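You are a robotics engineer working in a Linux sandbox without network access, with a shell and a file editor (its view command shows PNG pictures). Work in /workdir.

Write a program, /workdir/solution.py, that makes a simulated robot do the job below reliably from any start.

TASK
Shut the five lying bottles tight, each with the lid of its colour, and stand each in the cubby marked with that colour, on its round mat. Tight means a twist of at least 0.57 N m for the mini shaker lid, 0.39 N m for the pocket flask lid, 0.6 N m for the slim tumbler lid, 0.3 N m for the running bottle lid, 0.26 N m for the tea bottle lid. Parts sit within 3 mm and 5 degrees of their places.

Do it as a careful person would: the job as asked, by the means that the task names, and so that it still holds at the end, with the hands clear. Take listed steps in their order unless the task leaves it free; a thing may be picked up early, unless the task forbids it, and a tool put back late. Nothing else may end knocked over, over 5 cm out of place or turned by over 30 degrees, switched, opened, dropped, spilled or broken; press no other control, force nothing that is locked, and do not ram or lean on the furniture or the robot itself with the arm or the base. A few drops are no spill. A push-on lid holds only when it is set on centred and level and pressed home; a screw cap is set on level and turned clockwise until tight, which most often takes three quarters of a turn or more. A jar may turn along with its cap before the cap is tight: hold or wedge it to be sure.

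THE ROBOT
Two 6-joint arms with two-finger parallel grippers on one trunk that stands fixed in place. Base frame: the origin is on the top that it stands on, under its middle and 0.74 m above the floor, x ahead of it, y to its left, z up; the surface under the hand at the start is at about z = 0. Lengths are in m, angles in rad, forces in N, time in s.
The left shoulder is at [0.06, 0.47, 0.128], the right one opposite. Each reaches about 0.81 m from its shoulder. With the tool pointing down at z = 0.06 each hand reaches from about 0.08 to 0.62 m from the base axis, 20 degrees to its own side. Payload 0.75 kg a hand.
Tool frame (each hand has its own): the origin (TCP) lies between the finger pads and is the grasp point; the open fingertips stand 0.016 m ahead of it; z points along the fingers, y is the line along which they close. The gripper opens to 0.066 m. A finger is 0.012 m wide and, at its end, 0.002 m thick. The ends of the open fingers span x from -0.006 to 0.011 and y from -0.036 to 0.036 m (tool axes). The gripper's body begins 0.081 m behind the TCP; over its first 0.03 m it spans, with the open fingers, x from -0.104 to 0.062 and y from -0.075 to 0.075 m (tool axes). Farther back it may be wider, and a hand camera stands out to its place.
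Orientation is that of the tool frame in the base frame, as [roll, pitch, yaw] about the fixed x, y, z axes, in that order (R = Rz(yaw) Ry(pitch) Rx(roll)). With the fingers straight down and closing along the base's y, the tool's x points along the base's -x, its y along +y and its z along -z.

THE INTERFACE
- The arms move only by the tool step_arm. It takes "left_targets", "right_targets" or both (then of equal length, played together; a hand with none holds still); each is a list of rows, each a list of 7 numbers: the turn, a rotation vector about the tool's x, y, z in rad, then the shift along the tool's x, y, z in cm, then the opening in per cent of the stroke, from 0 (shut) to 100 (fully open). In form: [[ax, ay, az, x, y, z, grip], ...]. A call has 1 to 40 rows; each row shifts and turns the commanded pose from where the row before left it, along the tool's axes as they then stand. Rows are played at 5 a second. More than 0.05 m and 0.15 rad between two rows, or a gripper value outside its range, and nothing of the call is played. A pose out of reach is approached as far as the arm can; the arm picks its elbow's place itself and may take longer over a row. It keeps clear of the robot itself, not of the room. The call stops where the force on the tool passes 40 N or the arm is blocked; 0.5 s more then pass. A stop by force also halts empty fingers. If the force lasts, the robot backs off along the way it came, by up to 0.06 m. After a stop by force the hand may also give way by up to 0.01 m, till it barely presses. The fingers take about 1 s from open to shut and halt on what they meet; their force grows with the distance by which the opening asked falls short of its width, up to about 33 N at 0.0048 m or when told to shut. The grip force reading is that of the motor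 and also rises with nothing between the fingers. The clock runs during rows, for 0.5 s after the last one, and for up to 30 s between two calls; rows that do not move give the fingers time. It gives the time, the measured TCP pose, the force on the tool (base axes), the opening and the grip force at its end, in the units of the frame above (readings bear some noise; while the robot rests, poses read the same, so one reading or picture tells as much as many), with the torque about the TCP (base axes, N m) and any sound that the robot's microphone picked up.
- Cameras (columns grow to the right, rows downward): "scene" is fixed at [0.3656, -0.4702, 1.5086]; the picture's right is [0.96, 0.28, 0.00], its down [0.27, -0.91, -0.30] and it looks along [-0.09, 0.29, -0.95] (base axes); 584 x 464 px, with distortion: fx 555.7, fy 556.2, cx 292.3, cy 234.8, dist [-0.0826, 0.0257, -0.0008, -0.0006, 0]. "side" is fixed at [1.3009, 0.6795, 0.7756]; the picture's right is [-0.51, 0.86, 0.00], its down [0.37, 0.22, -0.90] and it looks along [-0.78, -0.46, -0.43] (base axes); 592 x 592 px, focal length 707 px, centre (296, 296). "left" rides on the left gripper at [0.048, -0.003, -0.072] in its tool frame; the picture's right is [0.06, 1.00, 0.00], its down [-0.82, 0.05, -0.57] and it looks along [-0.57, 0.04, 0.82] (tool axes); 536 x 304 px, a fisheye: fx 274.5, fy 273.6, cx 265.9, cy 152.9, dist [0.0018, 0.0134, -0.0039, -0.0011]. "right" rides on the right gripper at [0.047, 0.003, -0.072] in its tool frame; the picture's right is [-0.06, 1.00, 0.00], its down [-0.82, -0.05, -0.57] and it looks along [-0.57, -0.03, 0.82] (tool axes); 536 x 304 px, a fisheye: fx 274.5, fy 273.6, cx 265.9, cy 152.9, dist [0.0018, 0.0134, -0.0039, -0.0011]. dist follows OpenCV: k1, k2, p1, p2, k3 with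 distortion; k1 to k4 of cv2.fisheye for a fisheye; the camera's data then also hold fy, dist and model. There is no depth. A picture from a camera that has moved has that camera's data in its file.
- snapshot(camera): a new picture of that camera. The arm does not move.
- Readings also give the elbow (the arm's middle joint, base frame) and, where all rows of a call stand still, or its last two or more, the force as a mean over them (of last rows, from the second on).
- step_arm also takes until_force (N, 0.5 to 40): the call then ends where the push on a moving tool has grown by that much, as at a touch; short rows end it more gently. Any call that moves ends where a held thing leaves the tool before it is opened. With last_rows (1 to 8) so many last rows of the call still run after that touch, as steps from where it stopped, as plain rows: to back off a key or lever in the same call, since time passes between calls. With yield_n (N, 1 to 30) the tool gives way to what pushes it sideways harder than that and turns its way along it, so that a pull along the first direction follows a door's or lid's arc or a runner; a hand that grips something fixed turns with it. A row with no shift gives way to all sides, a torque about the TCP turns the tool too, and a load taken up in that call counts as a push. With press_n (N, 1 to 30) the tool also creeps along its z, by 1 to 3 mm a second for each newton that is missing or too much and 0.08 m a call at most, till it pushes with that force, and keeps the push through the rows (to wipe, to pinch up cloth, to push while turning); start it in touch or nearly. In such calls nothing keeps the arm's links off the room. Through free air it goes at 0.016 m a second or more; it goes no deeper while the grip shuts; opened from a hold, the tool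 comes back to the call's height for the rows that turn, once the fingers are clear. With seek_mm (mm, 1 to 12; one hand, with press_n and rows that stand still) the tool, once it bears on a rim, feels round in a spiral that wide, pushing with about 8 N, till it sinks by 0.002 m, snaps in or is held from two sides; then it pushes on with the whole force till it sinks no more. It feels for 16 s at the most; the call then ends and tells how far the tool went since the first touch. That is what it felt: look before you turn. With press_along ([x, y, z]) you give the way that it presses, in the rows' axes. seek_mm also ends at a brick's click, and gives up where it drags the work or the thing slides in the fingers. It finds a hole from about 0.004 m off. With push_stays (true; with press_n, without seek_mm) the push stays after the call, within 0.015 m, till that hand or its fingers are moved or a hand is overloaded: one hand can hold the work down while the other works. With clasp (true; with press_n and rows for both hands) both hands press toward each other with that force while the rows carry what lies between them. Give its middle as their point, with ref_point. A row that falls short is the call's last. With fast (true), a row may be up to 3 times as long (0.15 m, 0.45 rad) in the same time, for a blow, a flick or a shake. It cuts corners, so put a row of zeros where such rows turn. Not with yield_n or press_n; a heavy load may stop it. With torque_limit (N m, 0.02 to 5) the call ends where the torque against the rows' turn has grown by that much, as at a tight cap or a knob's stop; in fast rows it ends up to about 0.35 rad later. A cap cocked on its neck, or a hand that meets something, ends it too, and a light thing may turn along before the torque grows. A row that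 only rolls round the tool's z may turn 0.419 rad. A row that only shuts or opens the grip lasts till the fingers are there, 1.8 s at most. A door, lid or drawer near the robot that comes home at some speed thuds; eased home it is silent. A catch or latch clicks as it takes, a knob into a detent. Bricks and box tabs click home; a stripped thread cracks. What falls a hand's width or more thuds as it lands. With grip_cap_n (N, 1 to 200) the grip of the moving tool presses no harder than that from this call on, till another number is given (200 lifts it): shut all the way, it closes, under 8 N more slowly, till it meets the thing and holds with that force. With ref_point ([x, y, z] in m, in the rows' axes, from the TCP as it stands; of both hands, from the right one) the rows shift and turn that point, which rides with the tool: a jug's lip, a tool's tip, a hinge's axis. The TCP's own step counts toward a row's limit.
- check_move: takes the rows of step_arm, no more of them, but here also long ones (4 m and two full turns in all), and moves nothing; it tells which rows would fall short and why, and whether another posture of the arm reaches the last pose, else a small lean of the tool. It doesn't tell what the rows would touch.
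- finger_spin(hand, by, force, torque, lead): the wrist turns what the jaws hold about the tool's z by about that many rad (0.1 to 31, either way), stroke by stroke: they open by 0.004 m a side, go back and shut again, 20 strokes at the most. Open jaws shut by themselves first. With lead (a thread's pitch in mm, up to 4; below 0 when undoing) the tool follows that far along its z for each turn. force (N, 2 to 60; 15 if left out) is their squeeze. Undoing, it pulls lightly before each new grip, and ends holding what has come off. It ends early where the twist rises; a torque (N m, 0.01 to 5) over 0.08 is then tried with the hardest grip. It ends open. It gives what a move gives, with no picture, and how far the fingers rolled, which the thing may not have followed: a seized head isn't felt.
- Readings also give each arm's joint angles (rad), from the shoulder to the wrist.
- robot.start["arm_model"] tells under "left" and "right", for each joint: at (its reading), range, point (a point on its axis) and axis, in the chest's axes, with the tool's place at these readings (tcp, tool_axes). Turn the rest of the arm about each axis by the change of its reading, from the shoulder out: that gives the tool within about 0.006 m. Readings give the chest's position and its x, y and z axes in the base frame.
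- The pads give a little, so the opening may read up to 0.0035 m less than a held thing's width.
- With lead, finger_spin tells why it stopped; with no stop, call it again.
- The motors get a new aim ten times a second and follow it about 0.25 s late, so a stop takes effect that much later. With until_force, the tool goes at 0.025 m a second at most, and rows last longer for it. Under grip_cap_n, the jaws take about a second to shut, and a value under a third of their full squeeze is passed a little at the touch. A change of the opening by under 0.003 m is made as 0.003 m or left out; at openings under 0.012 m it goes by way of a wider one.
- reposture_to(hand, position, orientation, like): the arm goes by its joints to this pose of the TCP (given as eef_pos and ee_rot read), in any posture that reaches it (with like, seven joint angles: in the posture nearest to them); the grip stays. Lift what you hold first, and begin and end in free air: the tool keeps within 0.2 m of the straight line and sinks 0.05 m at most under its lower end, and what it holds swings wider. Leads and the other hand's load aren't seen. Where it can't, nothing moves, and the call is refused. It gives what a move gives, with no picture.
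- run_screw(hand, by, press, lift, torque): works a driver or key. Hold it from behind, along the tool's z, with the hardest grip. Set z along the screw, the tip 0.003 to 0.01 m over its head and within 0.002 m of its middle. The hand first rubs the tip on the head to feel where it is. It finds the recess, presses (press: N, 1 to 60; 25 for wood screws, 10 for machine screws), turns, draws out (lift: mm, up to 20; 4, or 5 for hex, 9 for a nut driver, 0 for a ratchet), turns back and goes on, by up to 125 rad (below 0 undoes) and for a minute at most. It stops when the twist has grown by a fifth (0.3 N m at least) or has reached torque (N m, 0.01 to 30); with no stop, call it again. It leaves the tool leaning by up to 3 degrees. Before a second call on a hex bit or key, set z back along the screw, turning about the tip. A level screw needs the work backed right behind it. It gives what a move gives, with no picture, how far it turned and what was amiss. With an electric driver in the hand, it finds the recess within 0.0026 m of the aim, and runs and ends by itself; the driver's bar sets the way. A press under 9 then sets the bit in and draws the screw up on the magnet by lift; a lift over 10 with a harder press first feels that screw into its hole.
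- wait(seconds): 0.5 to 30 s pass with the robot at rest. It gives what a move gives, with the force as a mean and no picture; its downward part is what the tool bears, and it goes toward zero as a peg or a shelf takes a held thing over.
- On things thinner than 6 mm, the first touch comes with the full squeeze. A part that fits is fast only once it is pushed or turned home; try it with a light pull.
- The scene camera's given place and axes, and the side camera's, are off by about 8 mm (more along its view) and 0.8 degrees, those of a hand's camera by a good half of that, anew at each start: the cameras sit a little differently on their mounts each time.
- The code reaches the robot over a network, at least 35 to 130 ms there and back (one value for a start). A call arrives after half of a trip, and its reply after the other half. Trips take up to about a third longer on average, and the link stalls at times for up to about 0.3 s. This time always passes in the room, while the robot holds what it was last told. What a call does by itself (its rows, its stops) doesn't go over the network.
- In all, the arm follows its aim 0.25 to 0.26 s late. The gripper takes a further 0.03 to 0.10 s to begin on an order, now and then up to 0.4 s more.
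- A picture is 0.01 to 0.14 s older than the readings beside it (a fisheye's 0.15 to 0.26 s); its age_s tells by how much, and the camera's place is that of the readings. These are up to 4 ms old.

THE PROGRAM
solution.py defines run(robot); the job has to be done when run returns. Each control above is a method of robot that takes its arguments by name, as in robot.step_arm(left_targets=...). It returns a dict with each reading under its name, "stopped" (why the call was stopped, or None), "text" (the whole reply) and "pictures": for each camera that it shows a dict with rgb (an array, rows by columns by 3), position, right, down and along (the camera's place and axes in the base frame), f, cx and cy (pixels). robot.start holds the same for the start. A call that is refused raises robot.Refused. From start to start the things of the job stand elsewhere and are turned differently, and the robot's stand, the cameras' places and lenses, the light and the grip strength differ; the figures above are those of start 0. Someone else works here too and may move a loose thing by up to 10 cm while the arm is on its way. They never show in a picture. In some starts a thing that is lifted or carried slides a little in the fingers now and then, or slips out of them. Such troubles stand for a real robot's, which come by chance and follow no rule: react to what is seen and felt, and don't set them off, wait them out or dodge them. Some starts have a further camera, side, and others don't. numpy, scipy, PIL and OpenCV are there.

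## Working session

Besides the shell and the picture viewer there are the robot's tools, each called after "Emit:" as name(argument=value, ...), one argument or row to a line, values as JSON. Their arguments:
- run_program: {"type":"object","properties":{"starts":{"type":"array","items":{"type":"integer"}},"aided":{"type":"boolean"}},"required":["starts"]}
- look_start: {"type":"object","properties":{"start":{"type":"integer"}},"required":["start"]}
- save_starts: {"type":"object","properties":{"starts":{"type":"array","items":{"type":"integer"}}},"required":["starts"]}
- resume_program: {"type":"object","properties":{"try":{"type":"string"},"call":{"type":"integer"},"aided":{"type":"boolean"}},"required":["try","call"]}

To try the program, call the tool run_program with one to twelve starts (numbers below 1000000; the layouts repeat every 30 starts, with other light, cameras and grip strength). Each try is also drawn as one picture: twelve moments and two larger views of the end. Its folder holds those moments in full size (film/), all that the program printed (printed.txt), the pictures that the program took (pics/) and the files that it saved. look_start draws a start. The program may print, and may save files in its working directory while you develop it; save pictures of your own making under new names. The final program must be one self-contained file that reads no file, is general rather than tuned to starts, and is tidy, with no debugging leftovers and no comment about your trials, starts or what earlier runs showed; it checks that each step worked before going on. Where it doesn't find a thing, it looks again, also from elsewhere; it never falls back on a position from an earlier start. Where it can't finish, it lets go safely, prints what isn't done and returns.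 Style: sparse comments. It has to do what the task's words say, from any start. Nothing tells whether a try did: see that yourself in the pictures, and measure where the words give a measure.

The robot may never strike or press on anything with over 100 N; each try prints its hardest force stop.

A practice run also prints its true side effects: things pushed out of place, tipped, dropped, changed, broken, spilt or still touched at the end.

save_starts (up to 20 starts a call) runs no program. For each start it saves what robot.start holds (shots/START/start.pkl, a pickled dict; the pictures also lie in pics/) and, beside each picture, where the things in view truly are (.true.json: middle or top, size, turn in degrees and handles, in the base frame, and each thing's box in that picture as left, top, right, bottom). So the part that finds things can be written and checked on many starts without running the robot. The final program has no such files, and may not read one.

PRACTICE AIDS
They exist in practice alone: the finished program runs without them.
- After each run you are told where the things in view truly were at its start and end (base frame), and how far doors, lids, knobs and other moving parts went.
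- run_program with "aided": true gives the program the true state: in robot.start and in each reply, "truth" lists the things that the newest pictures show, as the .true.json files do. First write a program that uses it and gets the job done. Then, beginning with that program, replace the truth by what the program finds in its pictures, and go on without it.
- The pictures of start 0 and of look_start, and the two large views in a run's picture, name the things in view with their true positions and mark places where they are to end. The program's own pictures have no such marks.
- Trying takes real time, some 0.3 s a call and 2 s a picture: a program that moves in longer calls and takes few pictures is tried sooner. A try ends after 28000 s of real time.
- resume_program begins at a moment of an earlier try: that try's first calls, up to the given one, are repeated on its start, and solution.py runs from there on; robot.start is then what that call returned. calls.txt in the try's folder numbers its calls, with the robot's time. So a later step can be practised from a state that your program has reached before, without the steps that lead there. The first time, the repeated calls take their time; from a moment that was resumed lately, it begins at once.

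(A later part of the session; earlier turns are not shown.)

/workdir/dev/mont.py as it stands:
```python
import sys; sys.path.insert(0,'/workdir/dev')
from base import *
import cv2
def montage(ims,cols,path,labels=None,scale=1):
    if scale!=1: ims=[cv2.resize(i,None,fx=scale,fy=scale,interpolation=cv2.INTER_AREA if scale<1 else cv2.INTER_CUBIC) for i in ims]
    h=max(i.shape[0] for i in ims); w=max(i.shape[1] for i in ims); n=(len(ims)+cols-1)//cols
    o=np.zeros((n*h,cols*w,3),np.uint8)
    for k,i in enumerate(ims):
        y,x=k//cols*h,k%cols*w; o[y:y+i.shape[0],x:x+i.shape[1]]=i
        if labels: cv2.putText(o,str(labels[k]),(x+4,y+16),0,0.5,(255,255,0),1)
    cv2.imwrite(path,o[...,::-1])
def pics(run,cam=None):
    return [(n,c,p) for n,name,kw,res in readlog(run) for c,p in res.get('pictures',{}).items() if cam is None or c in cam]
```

```bash
cd /workdir; cat src/60_task.py
```

```text
# ---------------------------------------------------------------- the steps of the job

def parked(side):
    return aim([0.27, 0.55 * SIDE[side], 0.3], 0, 90 * DEG)


def lookouts(side, tour):
    """Poses from which a hand's camera sees its half of the table, a little different on each tour."""
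    s = SIDE[side]
    elsewhere = shift([0, (0, 0.07, -0.03)[tour % 3] * s, 0])
    return [elsewhere @ aim([0.38, 0.37 * s, 0.24], 0, 105 * DEG),
            elsewhere @ aim([0.38, 0.12 * s, 0.25], -60 * s * DEG, 90 * DEG, -1.2 * s),
            elsewhere @ aim([0.37, 0.2 * s, 0.24], -145 * s * DEG, 30 * DEG, np.pi)]


class Job:
    PATIENCE = 5  # setbacks in a row without progress

    def __init__(self, robot):
        self.world, self.troubles = World(robot), (Trouble, robot.Refused)
        self.arms, self.bottles, self.lids = self.world.arms, self.world.bottles, self.world.lids
        self.fixed = [name for name in self.world.cameras if name not in SIDE]
        self.tours, self.slipping = 0, []

    def attempt(self, step, *arguments):
        try:
            step(*arguments)
            return True
        except self.troubles as trouble:
            print('Setback:', trouble)
            return False

    # ------------------------------------------------------------ looking

    def park(self, *arms):
        for arm in arms:
            if apart(arm.T, parked(arm.side))[0] > 0.06:
                arm.travel(parked(arm.side))

    def scan(self, name):
        world = self.world
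        world.snapshot(name)
        if world.rack.shape.order or world.find_rack(name):
            world.study(name)
            for tint, bottle in self.bottles.items():
                if bottle.capped and not bottle.tight and world.find(name, self.lids[tint]):
                    bottle.shape, bottle.turned = bottle.model.bottle, 0

    def survey(self):
        world = self.world
        for name in self.fixed:
            if not world.rack.shape.order:
                world.find_rack(name)
        self.park(*self.arms.values())
        for name in self.fixed:
            if name == self.fixed[0] or not all(thing.found for thing in world.wanted):
                self.scan(name)
        for arm in self.arms.values():
            for T in lookouts(arm.side, self.tours):
                if self.attempt(arm.travel, T):
                    self.scan(arm.side)
            self.park(arm)
        self.tours += 1
        if not world.rack.shape.order:
            raise Trouble('the cubbies are not in sight')
        for bottle in self.bottles.values():
            if bottle.tight and not bottle.found:  # a cubby hides it from all but a look from straight ahead
                bottle.rest_at(cubby(world, bottle, 0), 0.005)

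    def sees(self, arm, thing):
        """Looks through a hand's camera; false if the thing should show in it and does not."""
        for _ in range(2):
            seen = self.world.look(arm.side).get(thing)
            if thing.found and (not seen or seen.support > max(0.5 * seen.against, 0.15 * seen.count - 5)):
                return True
        thing.found = bool(thing.parent)
        return False

    def watch(self, arm, thing):
        if not self.sees(arm, thing):
            raise Trouble('the %s is not where it should be' % thing.name)

    # ------------------------------------------------------------ taking and setting down

    def squeeze(self, arm, thing, height):
        arm.grip(0)
        if not -0.006 < arm.width - thing.shape.girth(height) < 0.003:
            raise Trouble('the %s hand did not get hold of the %s' % (arm.side, thing.name))

    def close_on(self, arm, thing, grip, toward):
        """Shuts the fingers on a thing that lies between them."""
        arm.settle(twirled(thing.T, toward) @ grip)
        self.squeeze(arm, thing, grip[2, 3])
        self.attach(arm, thing, grip, toward)

    def attach(self, arm, thing, grip, toward):
        T = inverse(arm.T) @ twirled(thing.T, toward)
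        centred = apply(T, Z * grip[2, 3])
        T = shift(centred * [1, 0, 1]) @ pose(rotation(-T[1, 2] * np.cross(T[:3, 2], Y)), 0) @ shift(-centred) @ T
        thing.put(T, [0.3 * DEG, 0.8 * DEG, 0.3 * DEG, 0.0012, 0.0003, 0.0012], arm.tool, np.zeros(3))
        arm.load = thing

    def release(self, arm, width=OPEN, sigma=0.003):
        self.world.come_to_rest(arm.load, sigma)
        arm.load = None
        arm.grip(width)

    def approach(self, arm, thing, grip, toward):
        """Brings the open fingers round a thing by sight; false if it turns out to have been moved."""
        planned = thing.T

        def stays():
            return (self.sees(arm, thing) and angle_between(thing.T[:3, 2], planned[:3, 2]) < 0.2
                    and np.linalg.norm(thing.middle - apply(planned, thing.shape.middle)) < 0.02)

        def short_by(distance):
            return twirled(thing.T, toward) @ grip @ shift(-Z * distance)

        clear = 0.045 if thing.is_lid or abs(grip[2, 2]) > 0.99 else 0.06
        arm.travel(short_by(clear), 0.015)
        if not stays():
            return False
        arm.glide(short_by(clear - 0.012))
        if not stays():
            return False
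        arm.settle(short_by(clear - 0.015), 0.002)
        arm.glide(short_by(0), 0.04)
        if stays():
            return True
        arm.glide(arm.T @ shift(-Z * clear))
        return False

    def pick(self, arm, thing, grip):
        for _ in range(4):
            for name in self.fixed:
                if not thing.found:
                    self.world.look(name)
            score, toward = plan_pick(self.world, arm.side, thing, grip, True)
            if score < 0 or not thing.found:
                break
            if self.approach(arm, thing, grip, toward):
                self.close_on(arm, thing, grip, toward)
                arm.glide(shift(Z * 0.025) @ arm.T)
                return self.watch(arm, thing)
        raise Trouble('the %s hand cannot take the %s' % (arm.side, thing.name))

    def lower(self, arm, T):
        """Lowers the load from just over the pose T till it is borne."""
        thing, start = arm.load, T @ inverse(arm.load.local)
        for depth in np.arange(0.002, 0.015, 0.003):
            arm.glide(shift(-Z * depth) @ start, 0.03)
            if arm.T[2, 3] > start[2, 3] - depth + 0.0015:
                return
        raise Trouble('the %s meets nothing to stand on' % thing.name)

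    def stand(self, arm, T):
        """Carries the load to the upright pose T and lets go of it there."""
        thing = arm.load
        arm.travel(shift(Z * 0.025) @ T @ inverse(thing.local), 0.015)
        self.watch(arm, thing)
        arm.glide(shift(Z * 0.006) @ T @ inverse(thing.local))
        self.lower(arm, T)
        self.release(arm)

    def move(self, thing, side, grip):
        arm = self.arms[side]
        thing.moves += 1
        self.park(self.arms[OTHER[side]])
        self.pick(arm, thing, grip)
        self.put_aside(arm)

    def put_aside(self, arm):
        thing = arm.load
        value, T = plan_spot(self.world, arm.side, thing, inverse(thing.local), True)
        if value < 0:
            raise Trouble('no place for the %s' % thing.name)
        self.stand(arm, T)
        arm.glide(arm.T @ shift(-Z * 0.05))
        self.watch(arm, thing)

    # ------------------------------------------------------------ shutting a bottle

    def shut(self, bottle, side, grip, station):
        holder, screwer, lid = self.arms[side], self.arms[OTHER[side]], self.lids[bottle.model.tint]
        if bottle.capped:
            self.park(screwer)
        else:
            self.park(holder)
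            self.pick(screwer, lid, crown_grip(lid))
            screwer.travel(self.waiting_pose(screwer), 0.015)
        self.pick(holder, bottle, grip)
        self.stand(holder, station)
        self.hold(holder, bottle, grip)
        if bottle.capped:
            screwer.travel(self.crown(bottle, SWEEP[0], 0.035), 0.01)
            self.watch(screwer, bottle)
            screwer.settle(self.crown(bottle, SWEEP[0], 0.03), 0.002)
        else:
            self.set_on(screwer, bottle, lid)
        self.screw(screwer, bottle, grip)
        screwer.glide(shift(Z * 0.035) @ screwer.T)
        self.release(holder)
        holder.glide(holder.T @ shift(-Z * 0.055))
        self.watch(holder, bottle)

    def hold(self, arm, bottle, grip):
        """Grips the standing bottle a little deep, where the fingers resist a twist best."""
        self.watch(arm, bottle)
        self.close_on(arm, bottle, grip @ shift(Z * 0.004), arm.T[:3, 2])

    def waiting_pose(self, arm):
        poses = placed(*grid([0.34, 0.38, 0.42], np.array([0.18, 0.24, 0.3]) * SIDE[arm.side]), 0.19) @ grip_at(0, 90)
        return poses[arm.space().rating(poses).argmax()]

    def crown(self, bottle, heading, above=0.0):
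        return twirled(bottle.T, level(heading)) @ shift(Z * above) @ crown_grip(bottle)

    def set_on(self, arm, bottle, lid):
        """Sets the held lid on the bottle's neck."""
        heading, mouth = 20 * DEG * SIDE[arm.side], bottle.shape.height

        def over(height, aside=0.0):
            return twirled(bottle.T, level(heading)) @ shift([0, aside, mouth + height]) @ inverse(lid.local)

        def sunk():
            return apply(inverse(bottle.T), lid.T[:3, 3])[2] < mouth - 0.0055

        for _ in range(3):
            arm.travel(over(0.014, 0.04 * SIDE[arm.side]), 0.01)
            self.watch(arm, bottle)
            arm.glide(over(0.008))
            for _ in range(2):
                self.watch(arm, lid)
                arm.settle(over(0.005))
            arm.glide(over(-0.009), 0.02)
            if not sunk():
                arm.glide(shift(-Z * 0.003) @ arm.T, 0.02)
            if not sunk():
                arm.play([], 2, press_n=6, seek_mm=5)
            if sunk():
                self.world.centre(lid, bottle, mouth, [0, 1])
                arm.load, bottle.shape, lid.found = None, bottle.model.shut, False
                return
            arm.settle(over(0.016), 0.004)
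            lid.unsettle(0.003)
            bottle.unsettle(0.001)
        raise Trouble('the %s does not go onto the neck' % lid.name)

    def take_crown(self, arm, bottle):
        """Takes the lid afresh, at the start of a stroke."""
        above = max(0, bottle.model.travel - bottle.model.lead * bottle.turned) - 0.002
        arm.grip(OPEN)
        arm.settle(self.crown(bottle, arm.heading, above), 0.003)
        arm.roll(arm.heading - SWEEP[0], 0.35)
        arm.settle(self.crown(bottle, SWEEP[0], above), 0.002)
        height = crown_grip(bottle)[2, 3]
        self.squeeze(arm, bottle, height)
        self.world.centre(arm.tool, bottle, height, [1])

    def stroke(self, arm, bottle, end, **options):
        start = arm.heading
        stopped = arm.roll(start - end, 0.13, bottle.model.lead, **options)
        bottle.turned += start - arm.heading
        return stopped

    def tighten(self, arm, holder, twist):
        """Bears down on the lid and turns it slowly; tells whether it took the twist, or else turned freely."""
        bottle, width, force = holder.load, holder.width, 30 * twist * Z
        arm.push(-force)
        reached = arm.roll(0.3, 0.02, torque_limit=twist)
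        loose = not reached and arm.twist < 0.33
        if reached:
            arm.roll(0.07, 0.015)  # a stop makes the wrist spring back, so end on a forward twist
        else:
            arm.push(force)
        bottle.rest = shift(Z * (holder.width - width) / Fingers.TAPER) @ bottle.rest  # it rolls in between the fingers
        arm.grip(OPEN)
        return reached, loose

    def screw(self, arm, bottle, grip):
        """Turns the lid clockwise, stroke by stroke, till it takes its twist with a margin."""
        holder, margins, snug = self.arms[OTHER[arm.side]], [1.2, 1.17, 1.13, 1.1, 1.07, 1.04], False
        for _ in range(16):
            self.take_crown(arm, bottle)
            if not snug:
                snug = self.stroke(arm, bottle, SWEEP[-1], torque_limit=0.15)
                if snug and bottle.turned < 4:  # too early to be tight: it has caught
                    self.stroke(arm, bottle, SWEEP[0])
                    snug = False
                continue
            reached, loose = self.tighten(arm, holder, margins[0] * bottle.model.twist)
            if loose:
                snug = False
            elif reached or len(margins) == 1:
                bottle.tight = True
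                self.slipping += [bottle] * (not reached)
                return
            else:
                margins.pop(0)
                self.release(holder)
                self.hold(holder, bottle, grip)
        raise Trouble('the %s lid does not get tight' % bottle.model.name)

    # ------------------------------------------------------------ standing a bottle in its cubby

    def off_mat(self, bottle):
        return (bottle.T - cubby(self.world, bottle, 0))[:3, 3] * [1, 1, 0]

    def slide(self, arm, place, grip, way, start, end):
        poses = lane(place, grip, way, np.linspace(start, end, 9))
        path = solve_joints(arm.side, poses)
        if not followable(path):
            raise Trouble('the %s arm cannot follow the way to the cubby' % arm.side)
        if end < start:
            arm.settle(poses[0], 0.002)
        arm.follow(path, 0.04)

    def carry_in(self, arm, heading):
        bottle = arm.load

        def hover():
            return shift(Z * HOVER) @ cubby(self.world, bottle, heading)

        room, way = plan_lane(self.world, arm.side, bottle, inverse(bottle.local), hover(), True)
        if room < -0.003:
            raise Trouble('the way to the %s cubby is not free' % bottle.model.tint)
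        arm.travel(lane(hover(), inverse(bottle.local), way, np.ones(1))[0], 0.012)
        for start, end in ((1, 0.8), (0.8, 0.4), (0.4, 0)):
            self.watch(arm, bottle)
            self.slide(arm, hover(), inverse(bottle.local), way, start, end)

    def seat(self, arm, heading, bias):
        """Lowers the load onto its mat, and again if it strays on the way down."""
        bottle, stray = arm.load, np.zeros(3)
        for retry in range(9):
            if retry:
                arm.settle(shift(Z * 0.008) @ arm.T, 0.003)
            bottle.unsettle(0.0007)
            self.watch(arm, bottle)
            aimed = shift(-bias - stray) @ cubby(self.world, bottle, heading)
            arm.settle(shift(Z * 0.006) @ aimed @ inverse(bottle.local), 0.0015)
            self.lower(arm, aimed)
            miss = self.off_mat(bottle) + bias
            if np.linalg.norm(miss) < 0.001 + 0.00015 * retry:
                return
            stray += miss / 5

    def shelve(self, bottle, side, grip, heading):
        world, arm = self.world, self.arms[side]
        toward, bias = cubby(world, bottle, heading)[:3, 0], np.zeros(3)

        def reach(*shares):
            for start, end in zip(shares, shares[1:]):
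                self.slide(arm, twirled(bottle.T, toward), grip, way, start, end)
                self.watch(arm, bottle)

        self.park(self.arms[OTHER[side]])
        if world.floor(bottle.middle):
            way = plan_lane(world, side, bottle, grip, twirled(bottle.T, toward), False)[1]
            arm.travel(lane(twirled(bottle.T, toward), grip, way, np.ones(1))[0], 0.012)
            arm.grip(release_width(bottle, grip))
            self.watch(arm, bottle)
            reach(1, 0.6)
        else:
            self.pick(arm, bottle, grip)
            self.carry_in(arm, heading)
        for retry in itertools.count():
            if arm.load:
                self.seat(arm, heading, bias)
                self.release(arm, release_width(bottle, grip))
                way = plan_lane(world, side, bottle, grip, twirled(bottle.T, toward), False)[1]
                reach(0, 0.6)
                bias = (bias + self.off_mat(bottle) / 2).clip(-0.003, 0.003)
            tolerance = min(0.0025, 0.0018 + 0.0002 * retry + 0.0005 * bottle.setbacks)
            if np.linalg.norm(self.off_mat(bottle)) < tolerance or retry == 5:
                break
            reach(0.6, 0.35, 0)
            self.close_on(arm, bottle, grip, toward)
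            arm.settle(shift(Z * 0.008) @ arm.T, 0.003)
        reach(0.6, 1)
        arm.grip(OPEN)
        bottle.shelved = bottle.lean == UPRIGHT and np.linalg.norm(self.off_mat(bottle)) < 0.0025
        if not bottle.shelved:
            raise Trouble('the %s is off its mat' % bottle.name)

    # ------------------------------------------------------------ choosing what to do

    def direct_step(self):
        """The shelving or shutting that is best done next, and how much room it has."""
        world = self.world
        pending = [bottle for bottle in self.bottles.values() if bottle.found and not bottle.shelved]
        pending = [bottle for bottle in pending if bottle.setbacks <= 1 + min(b.setbacks for b in pending)]
        for bottle in sorted(pending, key=lambda b: abs(b.middle[1])):
            if bottle.tight and bottle.lean == UPRIGHT:
                score, plan = plan_shelving(world, bottle)
                if score > FEASIBLE:
                    return np.inf, self.shelve, plan
        ready = [b for b in pending if not b.tight and (b.capped or self.lids[b.model.tint].found)]
        score, plan = max((plan_shutting(world, bottle) for bottle in ready), key=lambda p: p[0], default=(-1, None))
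        return score, self.shut, plan

    def room_after(self, thing, spot):
        """How much room the next direct step would have with a thing moved to a spot."""
        saved, state = self.world.belief.copy(), dict(vars(thing))
        thing.rest_at(spot, 0)
        score = self.direct_step()[0]
        self.world.belief.restore(saved)
        vars(thing).update(state)
        return score

    def next_step(self):
        world = self.world
        world.look(self.fixed[0])
        for world.nudge in (0.0, 0.016):
            score, step, plan = self.direct_step()
            movable = [t for t in world.things if not t.shelved and t.moves < 4 and not world.floor(t.middle)]
            for thing in movable if score < np.inf else ():
                if thing.tight and (thing.lean != UPRIGHT or abs(thing.middle[1]) < 0.3):
                    value, move, _ = plan_moving(world, thing)
                    if value > 0:
                        return self.move, move
            if score > ROOMY:
                return step, plan
            clearing = []
            for thing in sorted(movable, key=lambda t: 0.2 * t.moves + abs(t.middle[1])):
                value, move, spot = plan_moving(world, thing)
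                if value > 0 and self.room_after(thing, spot) > max(score, FEASIBLE) + 0.002:
                    return self.move, move
                if value > 0 and not thing.moves:
                    clearing.append(move)
            if score > FEASIBLE:
                return step, plan
            if clearing and (world.nudge or abs(clearing[0][0].middle[1]) < 0.25):
                return self.move, clearing[0]
        raise Trouble('nothing more is in sight and within reach')

    # ------------------------------------------------------------ getting over a setback

    def free_hand(self, arm):
        """Lets go of what stands by itself, notes a drop, and backs off."""
        if arm.load:
            arm.grip(0)
            if arm.width < 0.02:
                self.release(arm, 0, 0.012)
            elif self.world.borne(arm.load):
                self.release(arm, arm.width + 0.008)
        elif arm.width > 0.02 and not arm.opening:
            arm.grip(arm.width + 0.012)
        arm.withdraw()

    def put_down_here(self, arm):
        """Lowers the load straight down till it is borne, and lets go."""
        spheres = arm.load.shape.spheres()
        height = (apply(arm.load.T, spheres[:, :3])[:, 2] - spheres[:, 3]).min() - self.world.floor(arm.load.middle)
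        self.attempt(lambda: arm.glide(shift(-Z * (height + 0.004)) @ arm.T, 0.03, until_force=15))
        self.release(arm, OPEN, 0.012)
        arm.withdraw()

    def let_go(self):
        """Sets down whatever is still held and takes both hands out of the way."""
        for arm in sorted(self.arms.values(), key=lambda arm: -arm.T[2, 3]):
            self.attempt(self.free_hand, arm)
        for arm in sorted(self.arms.values(), key=lambda arm: 1 + arm.load.is_lid if arm.load else 0):
            for step in (self.put_aside, self.put_aside, self.put_down_here):
                if arm.load and not self.attempt(step, arm):
                    self.attempt(self.free_hand, arm)
            if not self.attempt(self.park, arm):
                self.attempt(arm.withdraw)
            if not arm.load and arm.opening < 100:
                self.attempt(arm.grip, OPEN)

    def work(self):
        self.survey()
        while not all(bottle.shelved for bottle in self.bottles.values()):
            step, (thing, *plan) = self.next_step()
            try:
                step(thing, *plan)
            except self.troubles:
                thing.setbacks += 1
                raise
            thing.setbacks = 0

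    def progress(self):
        return sum(bottle.capped + bottle.tight + int(bottle.shelved) for bottle in self.bottles.values())


def run(robot):
    job, best, setbacks = Job(robot), 0, 0
    while setbacks < job.PATIENCE and not job.attempt(job.work):
        setbacks = 1 if job.progress() > best else setbacks + 1
        best = max(best, job.progress())
        job.let_go()
    job.let_go()
    for bottle in job.bottles.values():
        if not bottle.tight:
            print('Not done: the %s is not shut tight.' % bottle.name)
        if bottle in job.slipping:
            print('Not sure: the %s slipped in the fingers before its lid took the full twist.' % bottle.name)
        if not bottle.shelved:
            print('Not done: the %s is not on its mat.' % bottle.name)
```

```bash
cd /workdir; cat dev/wrap.py dev/ed.py dev/rep.py dev/ld.py dev/ex6.py dev/g.sh dev/mz.py; ls runs | tail -30; df -h . | tail -1
```

```text
"""dev harness: logs, overlays, errors against the truth, saved states"""
import core, pickle, time, builtins, traceback
from core import *
from base import Log
from aid import truth_frame,diff
np.set_printoptions(precision=2,suppress=True,linewidth=200)
G={}
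def note(*a): builtins.print(G['r'].n,*a,file=G['f'],flush=True)
def say(*a):
    note(*a)
    if a[0] in ('Setback:',) or str(a[0]).startswith('Not'): builtins.print(G['r'].n,*[str(x)[:150] for x in a])
    if a[0]=='Setback:': note(traceback.format_exc(limit=-4))
core.print=say
def short(t): return t.shape.tint[:2]+('L' if t.shape is t.model.lid else 'S' if t.shape is t.model.shut else '') if hasattr(t,'model') else 'rack'
_snap=World.snapshot
def snap(w,name):
    res=w.robot.snapshot(camera=name); w.views[name]=View(res['pictures'][name],w.views[name].white); G['truth']={t['name']:t for t in res.get('truth',[])}
World.snapshot=snap
_study=World.study
def study(w,name):
    T0=w.cameras[name].T; S=_study(w,name); out=[]
    for t,x in S.items():
        if x.support+x.against<8: continue
        e=''; tr=G.get('truth',{}).get(getattr(t,'name',0))
        if tr and t.found:
            sh,T=truth_frame(tr)
            if 'lid' in t.name: T=shift([*tr['centre'][:2],tr['foot_top_z'][0]])
            e='(%.0f,%.0f,%.0f'%tuple((t.T-T)[:3,3]*1000)+('|%.0fd)'%(angle_between(t.T[:3,2],T[:3,2])/DEG) if angle_between(t.T[:3,2],T[:3,2])>1.5*DEG else ')')
        out.append('%s%s:%d/%d%s'%(short(t),'*'*bool(t.parent),x.support,x.against,e))
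    note('look',name,'d%.1f'%(apart(T0,w.cameras[name].T)[0]*1000),' '.join(out),' '.join('MISS '+short(t) for t in w.wanted if not t.found))
    if S: np.save('dbg_%03d.npy'%w.robot.n,np.vstack([np.c_[x.pixels,np.where(x.sure<.3,0,1+(np.abs(x.miss)>1))] for x in S.values()]))
    return S
World.study=study
def save(job):
    r=job.world.robot; job.world.robot=None; pickle.dump(job,open('w_%03d.pkl'%r.n,'wb')); job.world.robot=r
def trace(cls,name,keep=False):
    f=getattr(cls,name)
    def g(s,*a,**k):
        note('>',name,*[getattr(x,'side',None) or short(x) for x in a if isinstance(x,(Arm,Thing))])
        if keep: save(s)
        return f(s,*a,**k)
    g.__name__=name; setattr(cls,name,g)
for n in ('pick','stand','close_on','release','put_aside','let_go','survey','seat','carry_in','free_hand','put_down_here'): trace(Job,n)
for n in ('next_step','set_on','screw'): trace(Job,n,True)
_glide=Arm.glide
def glide(a,T,*x,**k):
    _glide(a,T,*x,**k); note('  glide',a.side[0],diff(T,a.T).round(1),'q3 %.2f'%a.q[2])
Arm.glide=glide
_next=Job.next_step
def next_step(j):
    step,plan=_next(j); say('STEP',step.__name__,short(plan[0]),plan[1][0],j.world.reading['clock'],'nudge'*bool(j.world.nudge)); return step,plan
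Job.next_step=next_step
_roll=Arm.roll
def roll(a,angle,step,lead=0.,**k):
    h=a.heading; s=_roll(a,angle,step,lead,**k); o=a.world.arms[OTHER[a.side]]
    if step<.3: note('  roll %.2f of %.2f'%(h-a.heading,angle),k,'STOP'*bool(s),'tw %.2f hw %.1f'%(a.twist,o.width*1000),'turned %.1f'%(o.load.turned if o.load else 0),a.world.reading.get('sound') or '')
    return s
Arm.roll=roll
_call=Arm.call
def call(a,*x,**k):
    r=_call(a,*x,**k)
    if r.get('sound') or r['stopped'] and 'torque_limit' not in k: note('  event',r.get('sound'),r['stopped'])
    if 'seek_mm' in k: note('  seek')
    return r
Arm.call=call
_off=Job.off_mat
def off(j,b):
    d=_off(j,b); note('  off',short(b),'held'*bool(b.parent),(d[:2]*1000).round(1)); return d
Job.off_mat=off
def start(robot):
    G['r']=Log(robot); G['f']=open('debug.txt','w'); G['t']=time.time(); return G['r']
def resume(robot,run,n):
    r=start(robot); r.n=n; job=pickle.load(open('/workdir/runs/%s/w_%03d.pkl'%(run,n),'rb')); job.world.robot=r
    for t in job.world.wanted:
        m=MODELS[t.model.tint]; t.shape=m.lid if t.shape is t.model.lid else m.shut if t.shape is t.model.shut else m.bottle; t.model=m
    return job
def steps(job,count=99):
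    while count and not all(b.shelved for b in job.bottles.values()):
        step,plan=job.next_step(); step(*plan); count-=1
def full(robot,patience=3):
    import events
    r=start(robot); events.install('events.pkl'); Job.PATIENCE=patience
    try: core.run(r)
    except Exception: note(traceback.format_exc()); builtins.print('CRASH',traceback.format_exc(limit=-2)[-500:])
    builtins.print('end',G['r'].n,G['r'].last['clock'],'real %.0f'%(time.time()-G['t']))
def sub(f,a,b):
    f='/workdir/src/'+{'1':'10_geometry','2':'20_vision','3':'30_world','4':'40_motion','5':'50_scene','p':'55_plans','6':'60_task'}[f]+'.py'
    s=open(f).read(); assert s.count(a)==1,(f,a,s.count(a)); open(f,'w').write(s.replace(a,b))
"""open-loop replay of a run's events with the present vision code"""
import core,pickle,sys,collections,time
from core import *
from base import readlog
np.set_printoptions(precision=1,suppress=True,linewidth=200)
LIDH={'pink':.029,'blue':.0325,'cream':.027,'green':.0347,'orange':.0285}
def short(t): return t.shape.tint[:2]+('L' if t.shape is t.model.lid else 'S' if t.shape is t.model.shut else '') if hasattr(t,'model') else 'rack'
def centre(t): return apply(t.T,Z*(LIDH[t.model.tint] if t.shape is t.model.lid else t.model.bottle.height)/2)
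def events(run):
    out=[]
    with open(run+'/events.pkl','rb') as f:
        while True:
            try: out.append(pickle.load(f))
            except EOFError: return out
def replay(name,last=9999,out=None,hook=None,dbg=True):
    run='/workdir/runs/'+name; L={n:res for n,k,kw,res in readlog(run)}
    class R: start=L[0]; Refused=KeyError
    job=Job(R()); w=job.world; Arm.grip=lambda s,width:None; truth={t['name']:t for t in L[0].get('truth',[])}; rec=[]; lids=dict(w.lids)
    for e in events(run):
        if e[0]=='flags':
            for k,(shut,shelved) in e[1].items():
                b=w.bottles[k]; b.shelved=shelved
                if shut and b.shape is not b.model.shut:
                    b.shape=b.model.shut; l=w.lids[k]; l.found=False
                    for a in w.arms.values():
                        if a.load is l: a.load=None
            continue
        kind,n=e[:2]
        if n>last: break
        if kind=='call':
            class Rb:
                def go(s): return L[n]
            w.robot=Rb(); w.arms[e[2]].call('go',e[3])
        elif kind=='snap':
            w.views[e[2]]=View(L[n]['pictures'][e[2]],w.views[e[2]].white); truth={t['name']:t for t in L[n].get('truth',[])}
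        elif kind=='find_rack': w.find_rack(e[2])
        elif kind=='attach':
            t=(lids if e[3][1] else w.bottles)[e[3][0]]; t.found=True; job.attach(w.arms[e[2]],t,e[4],e[5])
        elif kind=='release':
            if w.arms[e[2]].load: job.release(w.arms[e[2]],sigma=.003 if name<'019' else e[3])
        elif kind=='centre': w.centre(w.arms[e[2]].tool if e[2] in SIDE else lids[e[2][0]],w.bottles[e[3][0]],*e[4:])
        elif kind=='unsettle': (lids if e[2][1] else w.bottles)[e[2][0]].unsettle(e[3])
        elif kind=='study':
            if hook: hook(n,e[2],w,truth)
            S=w.study(e[2]); p=w.rack.T[:2,3]; gauge=np.r_[p-[min((.1635,.2135),key=lambda v:abs(v-p[0])),min((0,.05),key=lambda v:abs(v-p[1]))],0]; o=[]
            for t,x in S.items():
                if x.support+x.against<8: continue
                tr=truth.get(getattr(t,'name',0)); s=''
                if tr and t.found:
                    d=(apply(inverse(w.rack.T),centre(t))+np.r_[p,0]-gauge-tr['centre'])*1000; tilt=angle_between(t.T[:3,2],Z)/DEG-tr['tilt']
                    s='(%.0f,%.0f,%.0f'%tuple(d)+('|%.0f)'%tilt if abs(tilt)>1.2 else ')'); rec.append((name,n,e[2],short(t),bool(t.parent),x.support,x.against,x.count,*d,tilt,tr['centre'][0]-(p-gauge[:2])[0]<.02 and abs(tr['centre'][1])<.36,tr['tilt'],t.shelved))
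                o.append('%s%s:%d/%d%s'%(short(t),'*'*bool(t.parent),x.support,x.against,s))
            if out: print(n,'look',e[2],*o,*['MISS '+short(t) for t in w.wanted if not t.found],file=out,flush=True)
            if S and dbg: np.save(run+'/dbg_%03d.npy'%n,np.vstack([np.c_[x.pixels,np.where(x.sure<.3,0,1+(np.abs(x.miss)>2.4*x.noise))] for x in S.values()]))
    return job,rec
def summary(rec):
    G=collections.defaultdict(list)
    for r in rec:
        if r[2] in SIDE and r[7]>40 and not r[14] and not (r[0]=='018_start4' and r[3]=='blS'): G[(r[3],'hand' if r[4] else 'cubby' if r[12] else 'lying' if r[13]>45 else 'table')].append(r[5:12])
    for k in sorted(G,key=lambda k:(k[1],k[0])):
        a=np.array(G[k],float); r=np.hypot(a[:,3],a[:,4])
        print('%-4s%-6s n%3d sup %.2f ag %.2f worst ag/sup %.2f  xy med %.1f p90 %.1f max %.1f  z %.1f+-%.1f tilt rms %.1f max %.1f'%(*k,len(a),(a[:,0]/a[:,2]).mean(),(a[:,1]/a[:,2]).mean(),(a[:,1]/(a[:,0]+5)).max(),np.median(r),np.percentile(r,90),r.max(),np.median(a[:,5]),a[:,5].std(),np.sqrt((a[:,6]**2).mean()),np.abs(a[:,6]).max()))
def one(name): return replay(name,out=open('/workdir/runs/%s/rep.txt'%name,'w'))[1]
if __name__=='__main__':
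    from multiprocessing import Pool
    t0=time.time(); rec=sum(Pool(2).map(one,sys.argv[1].split(','),1),[]); pickle.dump(rec,open('/tmp/rec.pkl','wb')); summary(rec); print('t',time.time()-t0)
import sys,pickle,time
import core
from core import *
np.set_printoptions(precision=2,suppress=True,linewidth=200)
import __main__
__main__.Refused=type("Refused",(Exception,),{})
def load(run,n):
    job=pickle.load(open('/workdir/runs/%s/w_%03d.pkl'%(run,n),'rb'))
    for t in [*job.world.bottles.values(),*job.world.lids.values()]:
        m=MODELS[t.model.tint]; t.shape=m.lid if t.shape is t.model.lid else m.shut if t.shape is t.model.shut else m.bottle; t.model=m
    job.world.look=lambda n:{}
    return job
def show(w):
    print('rack',w.rack.T[:3,3]*1000,bearing(w.rack.T[:3,0])/DEG)
    for t in w.wanted: print(t.name,t.found,(t.middle*1000).round(),'lean %.0f'%(t.lean/DEG),'yaw %.0f'%(bearing(t.T[:3,2])/DEG),'cap'*t.capped,'tight'*t.tight,'shelved'*bool(t.shelved),t.moves,t.setbacks)
def why(space,T):
    q=solve_joints(space.side,T)[None]
    c,r=arm_spheres(space.side,q,space.width); c=c[0]
    d=space.rack[1].distance(apply(space.rack[0],c))-r
    out=[]
    for nm,m in (('up',COVER_LINK==1),('fore',(COVER_LINK>1)&(COVER_LINK<5)),('hand',(COVER_LINK==5)&(COVER_SLIDE==0)),('fing',COVER_SLIDE!=0)):
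        out.append('%s %.1f'%(nm,d[m].min()*1000))
    return ' '.join(out)+' q3 %.2f q5 %.2f'%(q[0,2],q[0,4])
from wrap import *
def experiment(robot,run,n,count=1):
    job=resume(robot,run,n); w=job.world
    _t=Job.tighten
    def tr(b):
        m=b.model
        for cam in job.fixed[::-1]+list(SIDE):
            T={t['name']:t for t in w.robot.snapshot(camera=cam).get('truth',[])}; B,D=T.get(m.name),T.get(m.name+' lid')
            if B and D: return 'B %s t%s %s rel %s est %s'%(B['yaw'],B['tilt'],[round(1000*c) for c in B['centre'][:2]],(D['yaw']-B['yaw'])%360,(1000*b.middle[:2]).round())
    def t(j,arm,holder,twist):
        b=holder.load; builtins.print('from hw %.1f'%(holder.width*1000),tr(b)); r=_t(j,arm,holder,twist); builtins.print('%.2f'%twist,bool(r[0]),r[1],'hw %.1f g %.0f'%(holder.width*1000,w.reading[holder.side+'_gripper_force']),tr(b)); return r
    Job.tighten=t
    steps(job,count)
#!/bin/bash
# g.sh RUN from to [width]
awk -v a=$2 -v b=$3 '($1 ~ /^[0-9]+$/ && $1>=a && $1<=b)' /workdir/runs/$1/debug.txt | cut -c1-${4:-170}
from mont import *
import sys,os
# mz.py run/n[:x0:y0:x1:y1],... cols scale gamma
cols=int(sys.argv[2]); sc=float(sys.argv[3]); gam=float(sys.argv[4]) if len(sys.argv)>4 else .7
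ims=[];names=[];cache={}
for spec in sys.argv[1].split(','):
    if '/' in spec: run,spec=spec.split('/')
    if run not in cache: cache={run:{n:p['rgb'] for n,c,p in pics('/workdir/runs/'+run)}}
    n,*b=map(int,spec.split(':')); x0,y0,x1,y1=b or (0,0,999,999)
    im=cache[run][n][y0:y1,x0:x1]; im=(255*(im/255.)**gam).astype(np.uint8)
    im=cv2.resize(im,None,fx=sc,fy=sc,interpolation=cv2.INTER_CUBIC)
    f='/workdir/runs/%s/dbg_%03d.npy'%(run,n)
    if os.path.exists(f) and len(sys.argv)<=5:
        for x,y,k in np.load(f): cv2.circle(im,(int((x+.5-x0)*sc),int((y+.5-y0)*sc)),1,[(90,90,255),(0,255,0),(255,0,0)][int(k)],-1)
    ims.append(im); names.append('%s %d'%(run[-2:],n))
montage(ims,cols,'/workdir/pics/m.png',names)
021_start9
022_start11
022_start12
022_start14
022_start15
022_start16
022_start18
022_start19
022_start21
022_start22
022_start23
022_start24
022_start38
023_start24
024_start24
025_start24
026_start24
027_start24
028_start10022
028_start1015
028_start1017
028_start1019
028_start2021
028_start3015
028_start4014
028_start5023
028_start6017
028_start7010
028_start8006
028_start9028
/dev/vda        252G   17G   65G  21% /
```

```bash
cd /workdir/dev; sh g.sh 028_start1019 670 720 200; echo; sh g.sh 028_start4014 432 450 200; echo;  sh g.sh 028_start4014 660 675 200; echo; sh g.sh 028_start9028 215 230 200; echo; sh g.sh 028_start3015 340 355 200
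```

```text
670 look scene d0.0  
670 STEP shelve grS r 1182.7 
671 > pick right grS
673 look right d0.4 rack:37/0 grS:96/6(-1,-1,0) 
674   glide r [ 1.2 -2.5 -1.3 -0.1 -0.  -0.3] q3 1.50
675 look right d0.5 rack:36/0 grS:91/7(-2,-0,0) 
676   glide r [ 0.  -0.2 -1.2 -0.1 -0.2 -0.3] q3 1.50
677   glide r [ 0.7  0.7 -0.9 -0.   0.2  0.2] q3 1.49
678 look right d0.6 rack:44/0 grS:100/0(-1,-1,0) 
678 > close_on right grS
679   glide r [ 0.2  1.9 -1.4 -0.1  0.2 -0. ] q3 1.49
680   glide r [-1.   0.8 -0.2  0.1 -0.2  0.2] q3 1.49
681   glide r [ 0.  -0.4  0.   0.1 -0.1  0. ] q3 1.49
683   glide r [ 0.1 -0.3 -2.6 -0.4  0.1 -0.1] q3 1.47
684 look right d0.1 rack:24/0 grS*:114/1(-19,21,13|15d) 
684 > carry_in right
684 Setback: the way to the green cubby is not free
684 Traceback (most recent call last):
684 > let_go
684 > free_hand left
685   glide l [-1.7 -0.1 -4.6 -0.4  0.6 -0. ] q3 1.72
685 > free_hand right
687   glide r [-0.9 -1.1 -1.8 -0.2 -0.1  0. ] q3 1.46
687 > put_aside right
687 > stand right
689 look right d0.0 grS*:113/0(4,-10,6|15d) 
690   glide r [-3.7 -0.9  6.5 -0.1  0.9  0.1] q3 2.02
691   event None stopped in row 6 (right hand): the force on the tool passed its limit at 40 N (the readings are from after the stop); the commanded pose is now the measured one
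691 Setback: the right arm was stopped: stopped in row 6 (right hand): the force on the tool passed its limit at 40 N (the readings are from after the stop); the commanded pose is now the measured one
691 Traceback (most recent call last):
691 > free_hand right
693   glide r [-0.2  0.3 -0.6  0.1 -0.1 -0. ] q3 2.01
693 > put_aside right
693 > stand right
695 look right d0.0 grS*:70/0(12,-8,3|19d) 
696   glide r [-1.7 -1.2  4.8 -0.2 -0.   0.1] q3 2.20
697   glide r [-1.1 -4.6 10.8 -2.1  0.3  0.1] q3 2.21
697 > release right
699   glide r [-1.   0.2 -5.1 -0.3  0.4 -0. ] q3 2.06
700 look right d0.0 grS:0/25(-200,163,83|166d) 
701 look right d0.0 grS:0/24(-91,477,585|147d) 
701 Setback: the running bottle is not where it should be
701 Traceback (most recent call last):
701 > free_hand right
702 > survey
703 look scene d0.0  MISS grS
704 look side d0.0  MISS grS
706 look left d0.1  MISS grS
708 look left d0.0  MISS grS
710 look left d0.6 rack:134/0 MISS grS
713 look right d0.2  MISS grS
715 look right d0.0  MISS grS
717 look right d0.4 rack:153/1 MISS grS
718 > next_step
719 look scene d0.0  
719 STEP shelve grS r 1280.6 

432 look right d0.5 pi:56/4(-1,-0,-0) 
432 > close_on right pi
434   glide r [-1.9  0.3 -3.9  0.1  0.6  0. ] q3 2.14
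435 look right d0.0 pi*:52/3(-1,-0,-2) 
435 > stand right
437 look right d1.0 pi*:46/8(-3,-0,-0) 
438   glide r [ 2.4  1.7  4.   0.6 -0.5  0.1] q3 1.43
439   glide r [-0.2 -0.2  1.9  0.3 -0.1 -0.1] q3 1.45
439 > release right
441 look right d2.4 pi:26/0(24,229,27|90d) 
441 > close_on right pi
441 Setback: the right arm cannot go straight there
441 Traceback (most recent call last):
441 > let_go
441 > free_hand left
442 > free_hand right
443 > put_aside left
443 > stand left
445 look left d0.6 rack:22/1 pi:0/32 piL*:23/4(-2,-2,0|3d) MISS pi
446   glide l [-3.8 -2.2 -8.8  0.6  0.1 -0.2] q3 0.98
447   glide l [-4.  -2.1 -0.9  0.4 -0.1 -0.3] q3 0.99
448   glide l [-4.1 -2.   2.  -0.4 -0.1 -0.6] q3 1.01
448 > release left
450   glide l [ -4.9   7.1 -23.4   2.5   1.5  -0.2] q3 0.96

660 look right d0.8 pi*:51/7(-2,-3,0) 
660 > stand right
662 look right d0.0 pi*:33/10(-3,0,-2) 
663   glide r [ 1.1  0.9 -1.3 -0.5  0.6 -0.2] q3 1.43
664   glide r [ 0.8  0.8  1.4  0.3  0.2 -0.2] q3 1.44
665   glide r [ 0.6  0.7  4.3  0.8  0.2 -0.2] q3 1.44
665 > release right
667 look right d3.6 pi:41/0(21,224,27|90d) 
667 > close_on right pi
667 Setback: the right arm cannot go straight there
667 Traceback (most recent call last):
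667 > let_go
667 > free_hand left
668 > free_hand right
669 > put_aside left
669 > stand left
671 look left d0.4 rack:13/0 piL*:74/0(-3,-2,-1) 
672   glide l [ 9.1 -7.3 30.  -3.1 -2.1  0. ] q3 0.95
673   event None stopped in row 6 (left hand): the force on the tool passed its limit at 43 N (the readings are from after the stop); the commanded pose is now the measured one
673 Setback: the left arm was stopped: stopped in row 6 (left hand): the force on the tool passed its limit at 43 N (the readings are from after the stop); the commanded pose is now the measured one
673 Traceback (most recent call last):
673 > free_hand left
674 > put_aside left
674 > stand left

215   glide l [ 1.8  1.3  6.4 -0.3 -0.4  0.5] q3 0.76
216   glide l [ 0.4  0.2  1.1 -0.3 -0.4  0.3] q3 0.78
219   roll 0.26 of 0.30 {'torque_limit': 0.72}  tw 0.91 hw 50.8 turned 9.1 
221 > release right
223 look right d0.5 bl:20/1(3,-3,-0) crS:31/1(12,127,28|90d) piL:10/4(0,-3,0) 
223 > close_on right crS
223 Setback: the right arm cannot go straight there
223 Traceback (most recent call last):
223 > let_go
223 > free_hand left
224   glide l [-2.1 -0.3  2.5 -0.2  0.2 -0.7] q3 0.61
224 > free_hand right
225   glide r [ 1.   0.5 -1.1 -0.2 -0.   0.1] q3 1.59
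227 > survey
228 look scene d0.6 pi:47/0(-2,-2,-0) bl:44/0(2,-2,-0) crS:44/0(-0,-3,-0) gr:48/0(3,-3,-1) piL:27/0(1,-3,0) blL:54/0(-0,-3,0) grL:26/0(-0,-3,-0) 
230 look left d0.4 rack:8/0 bl:52/0(2,-2,-0) gr:64/0(3,-3,-1) piL:9/0(0,-3,0) 

340   glide l [ 0.8 -0.3 -0.1  0.2 -0.2  0.3] q3 1.21
343   roll 0.16 of 0.30 {'torque_limit': 0.6839999999999999} STOP tw 0.03 hw 51.8 turned 9.0 
344   roll 0.04 of 0.07 {}  tw 1.01 hw 51.8 turned 9.0 
346   glide l [-0.2  0.3  1.2 -0.3 -0.2 -0.2] q3 1.11
346 > release right
348   glide r [-1.3  0.5 -4.5 -0.1  0.3  0.3] q3 1.68
349 look right d0.2 piS:10/33(2,-5,-1) gr:27/7(5,-6,-1) orL:19/2(2,-6,0) 
350 look right d0.1 piS:7/39(2,-5,-1) gr:36/4(5,-6,-1) orL:18/2(2,-6,0) 
350 Setback: the mini shaker is not where it should be
350 Traceback (most recent call last):
350 > let_go
350 > free_hand left
350 > free_hand right
352 > survey
353 look scene d1.7 gr:44/0(5,-6,-1) or:43/0(-6,-6,-0) grL:27/0(-2,-6,0) orL:55/0(1,-7,0) piS:39/0(-0,-6,-1) 
355 look left d0.9 piS:14/2(-1,-6,-1) gr:85/0(3,-7,-1) 
```

```bash
cd /workdir/dev; OMP_NUM_THREADS=1 python3 mz.py 028_start1019/683,685,028_start4014/441,667,028_start9028/223,028_start3015/349 2 1.4 2>&1 | tail -3
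```

```text
    im=cache[run][n][y0:y1,x0:x1]; im=(255*(im/255.)**gam).astype(np.uint8)
       ~~~~~~~~~~^^^
KeyError: 683
```

```bash
cd /workdir/dev; OMP_NUM_THREADS=1 python3 mz.py 028_start1019/678,684,028_start4014/441,667,028_start9028/223,028_start3015/349 2 1.4 2>&1 | tail -3
```

```text
(no output)
```

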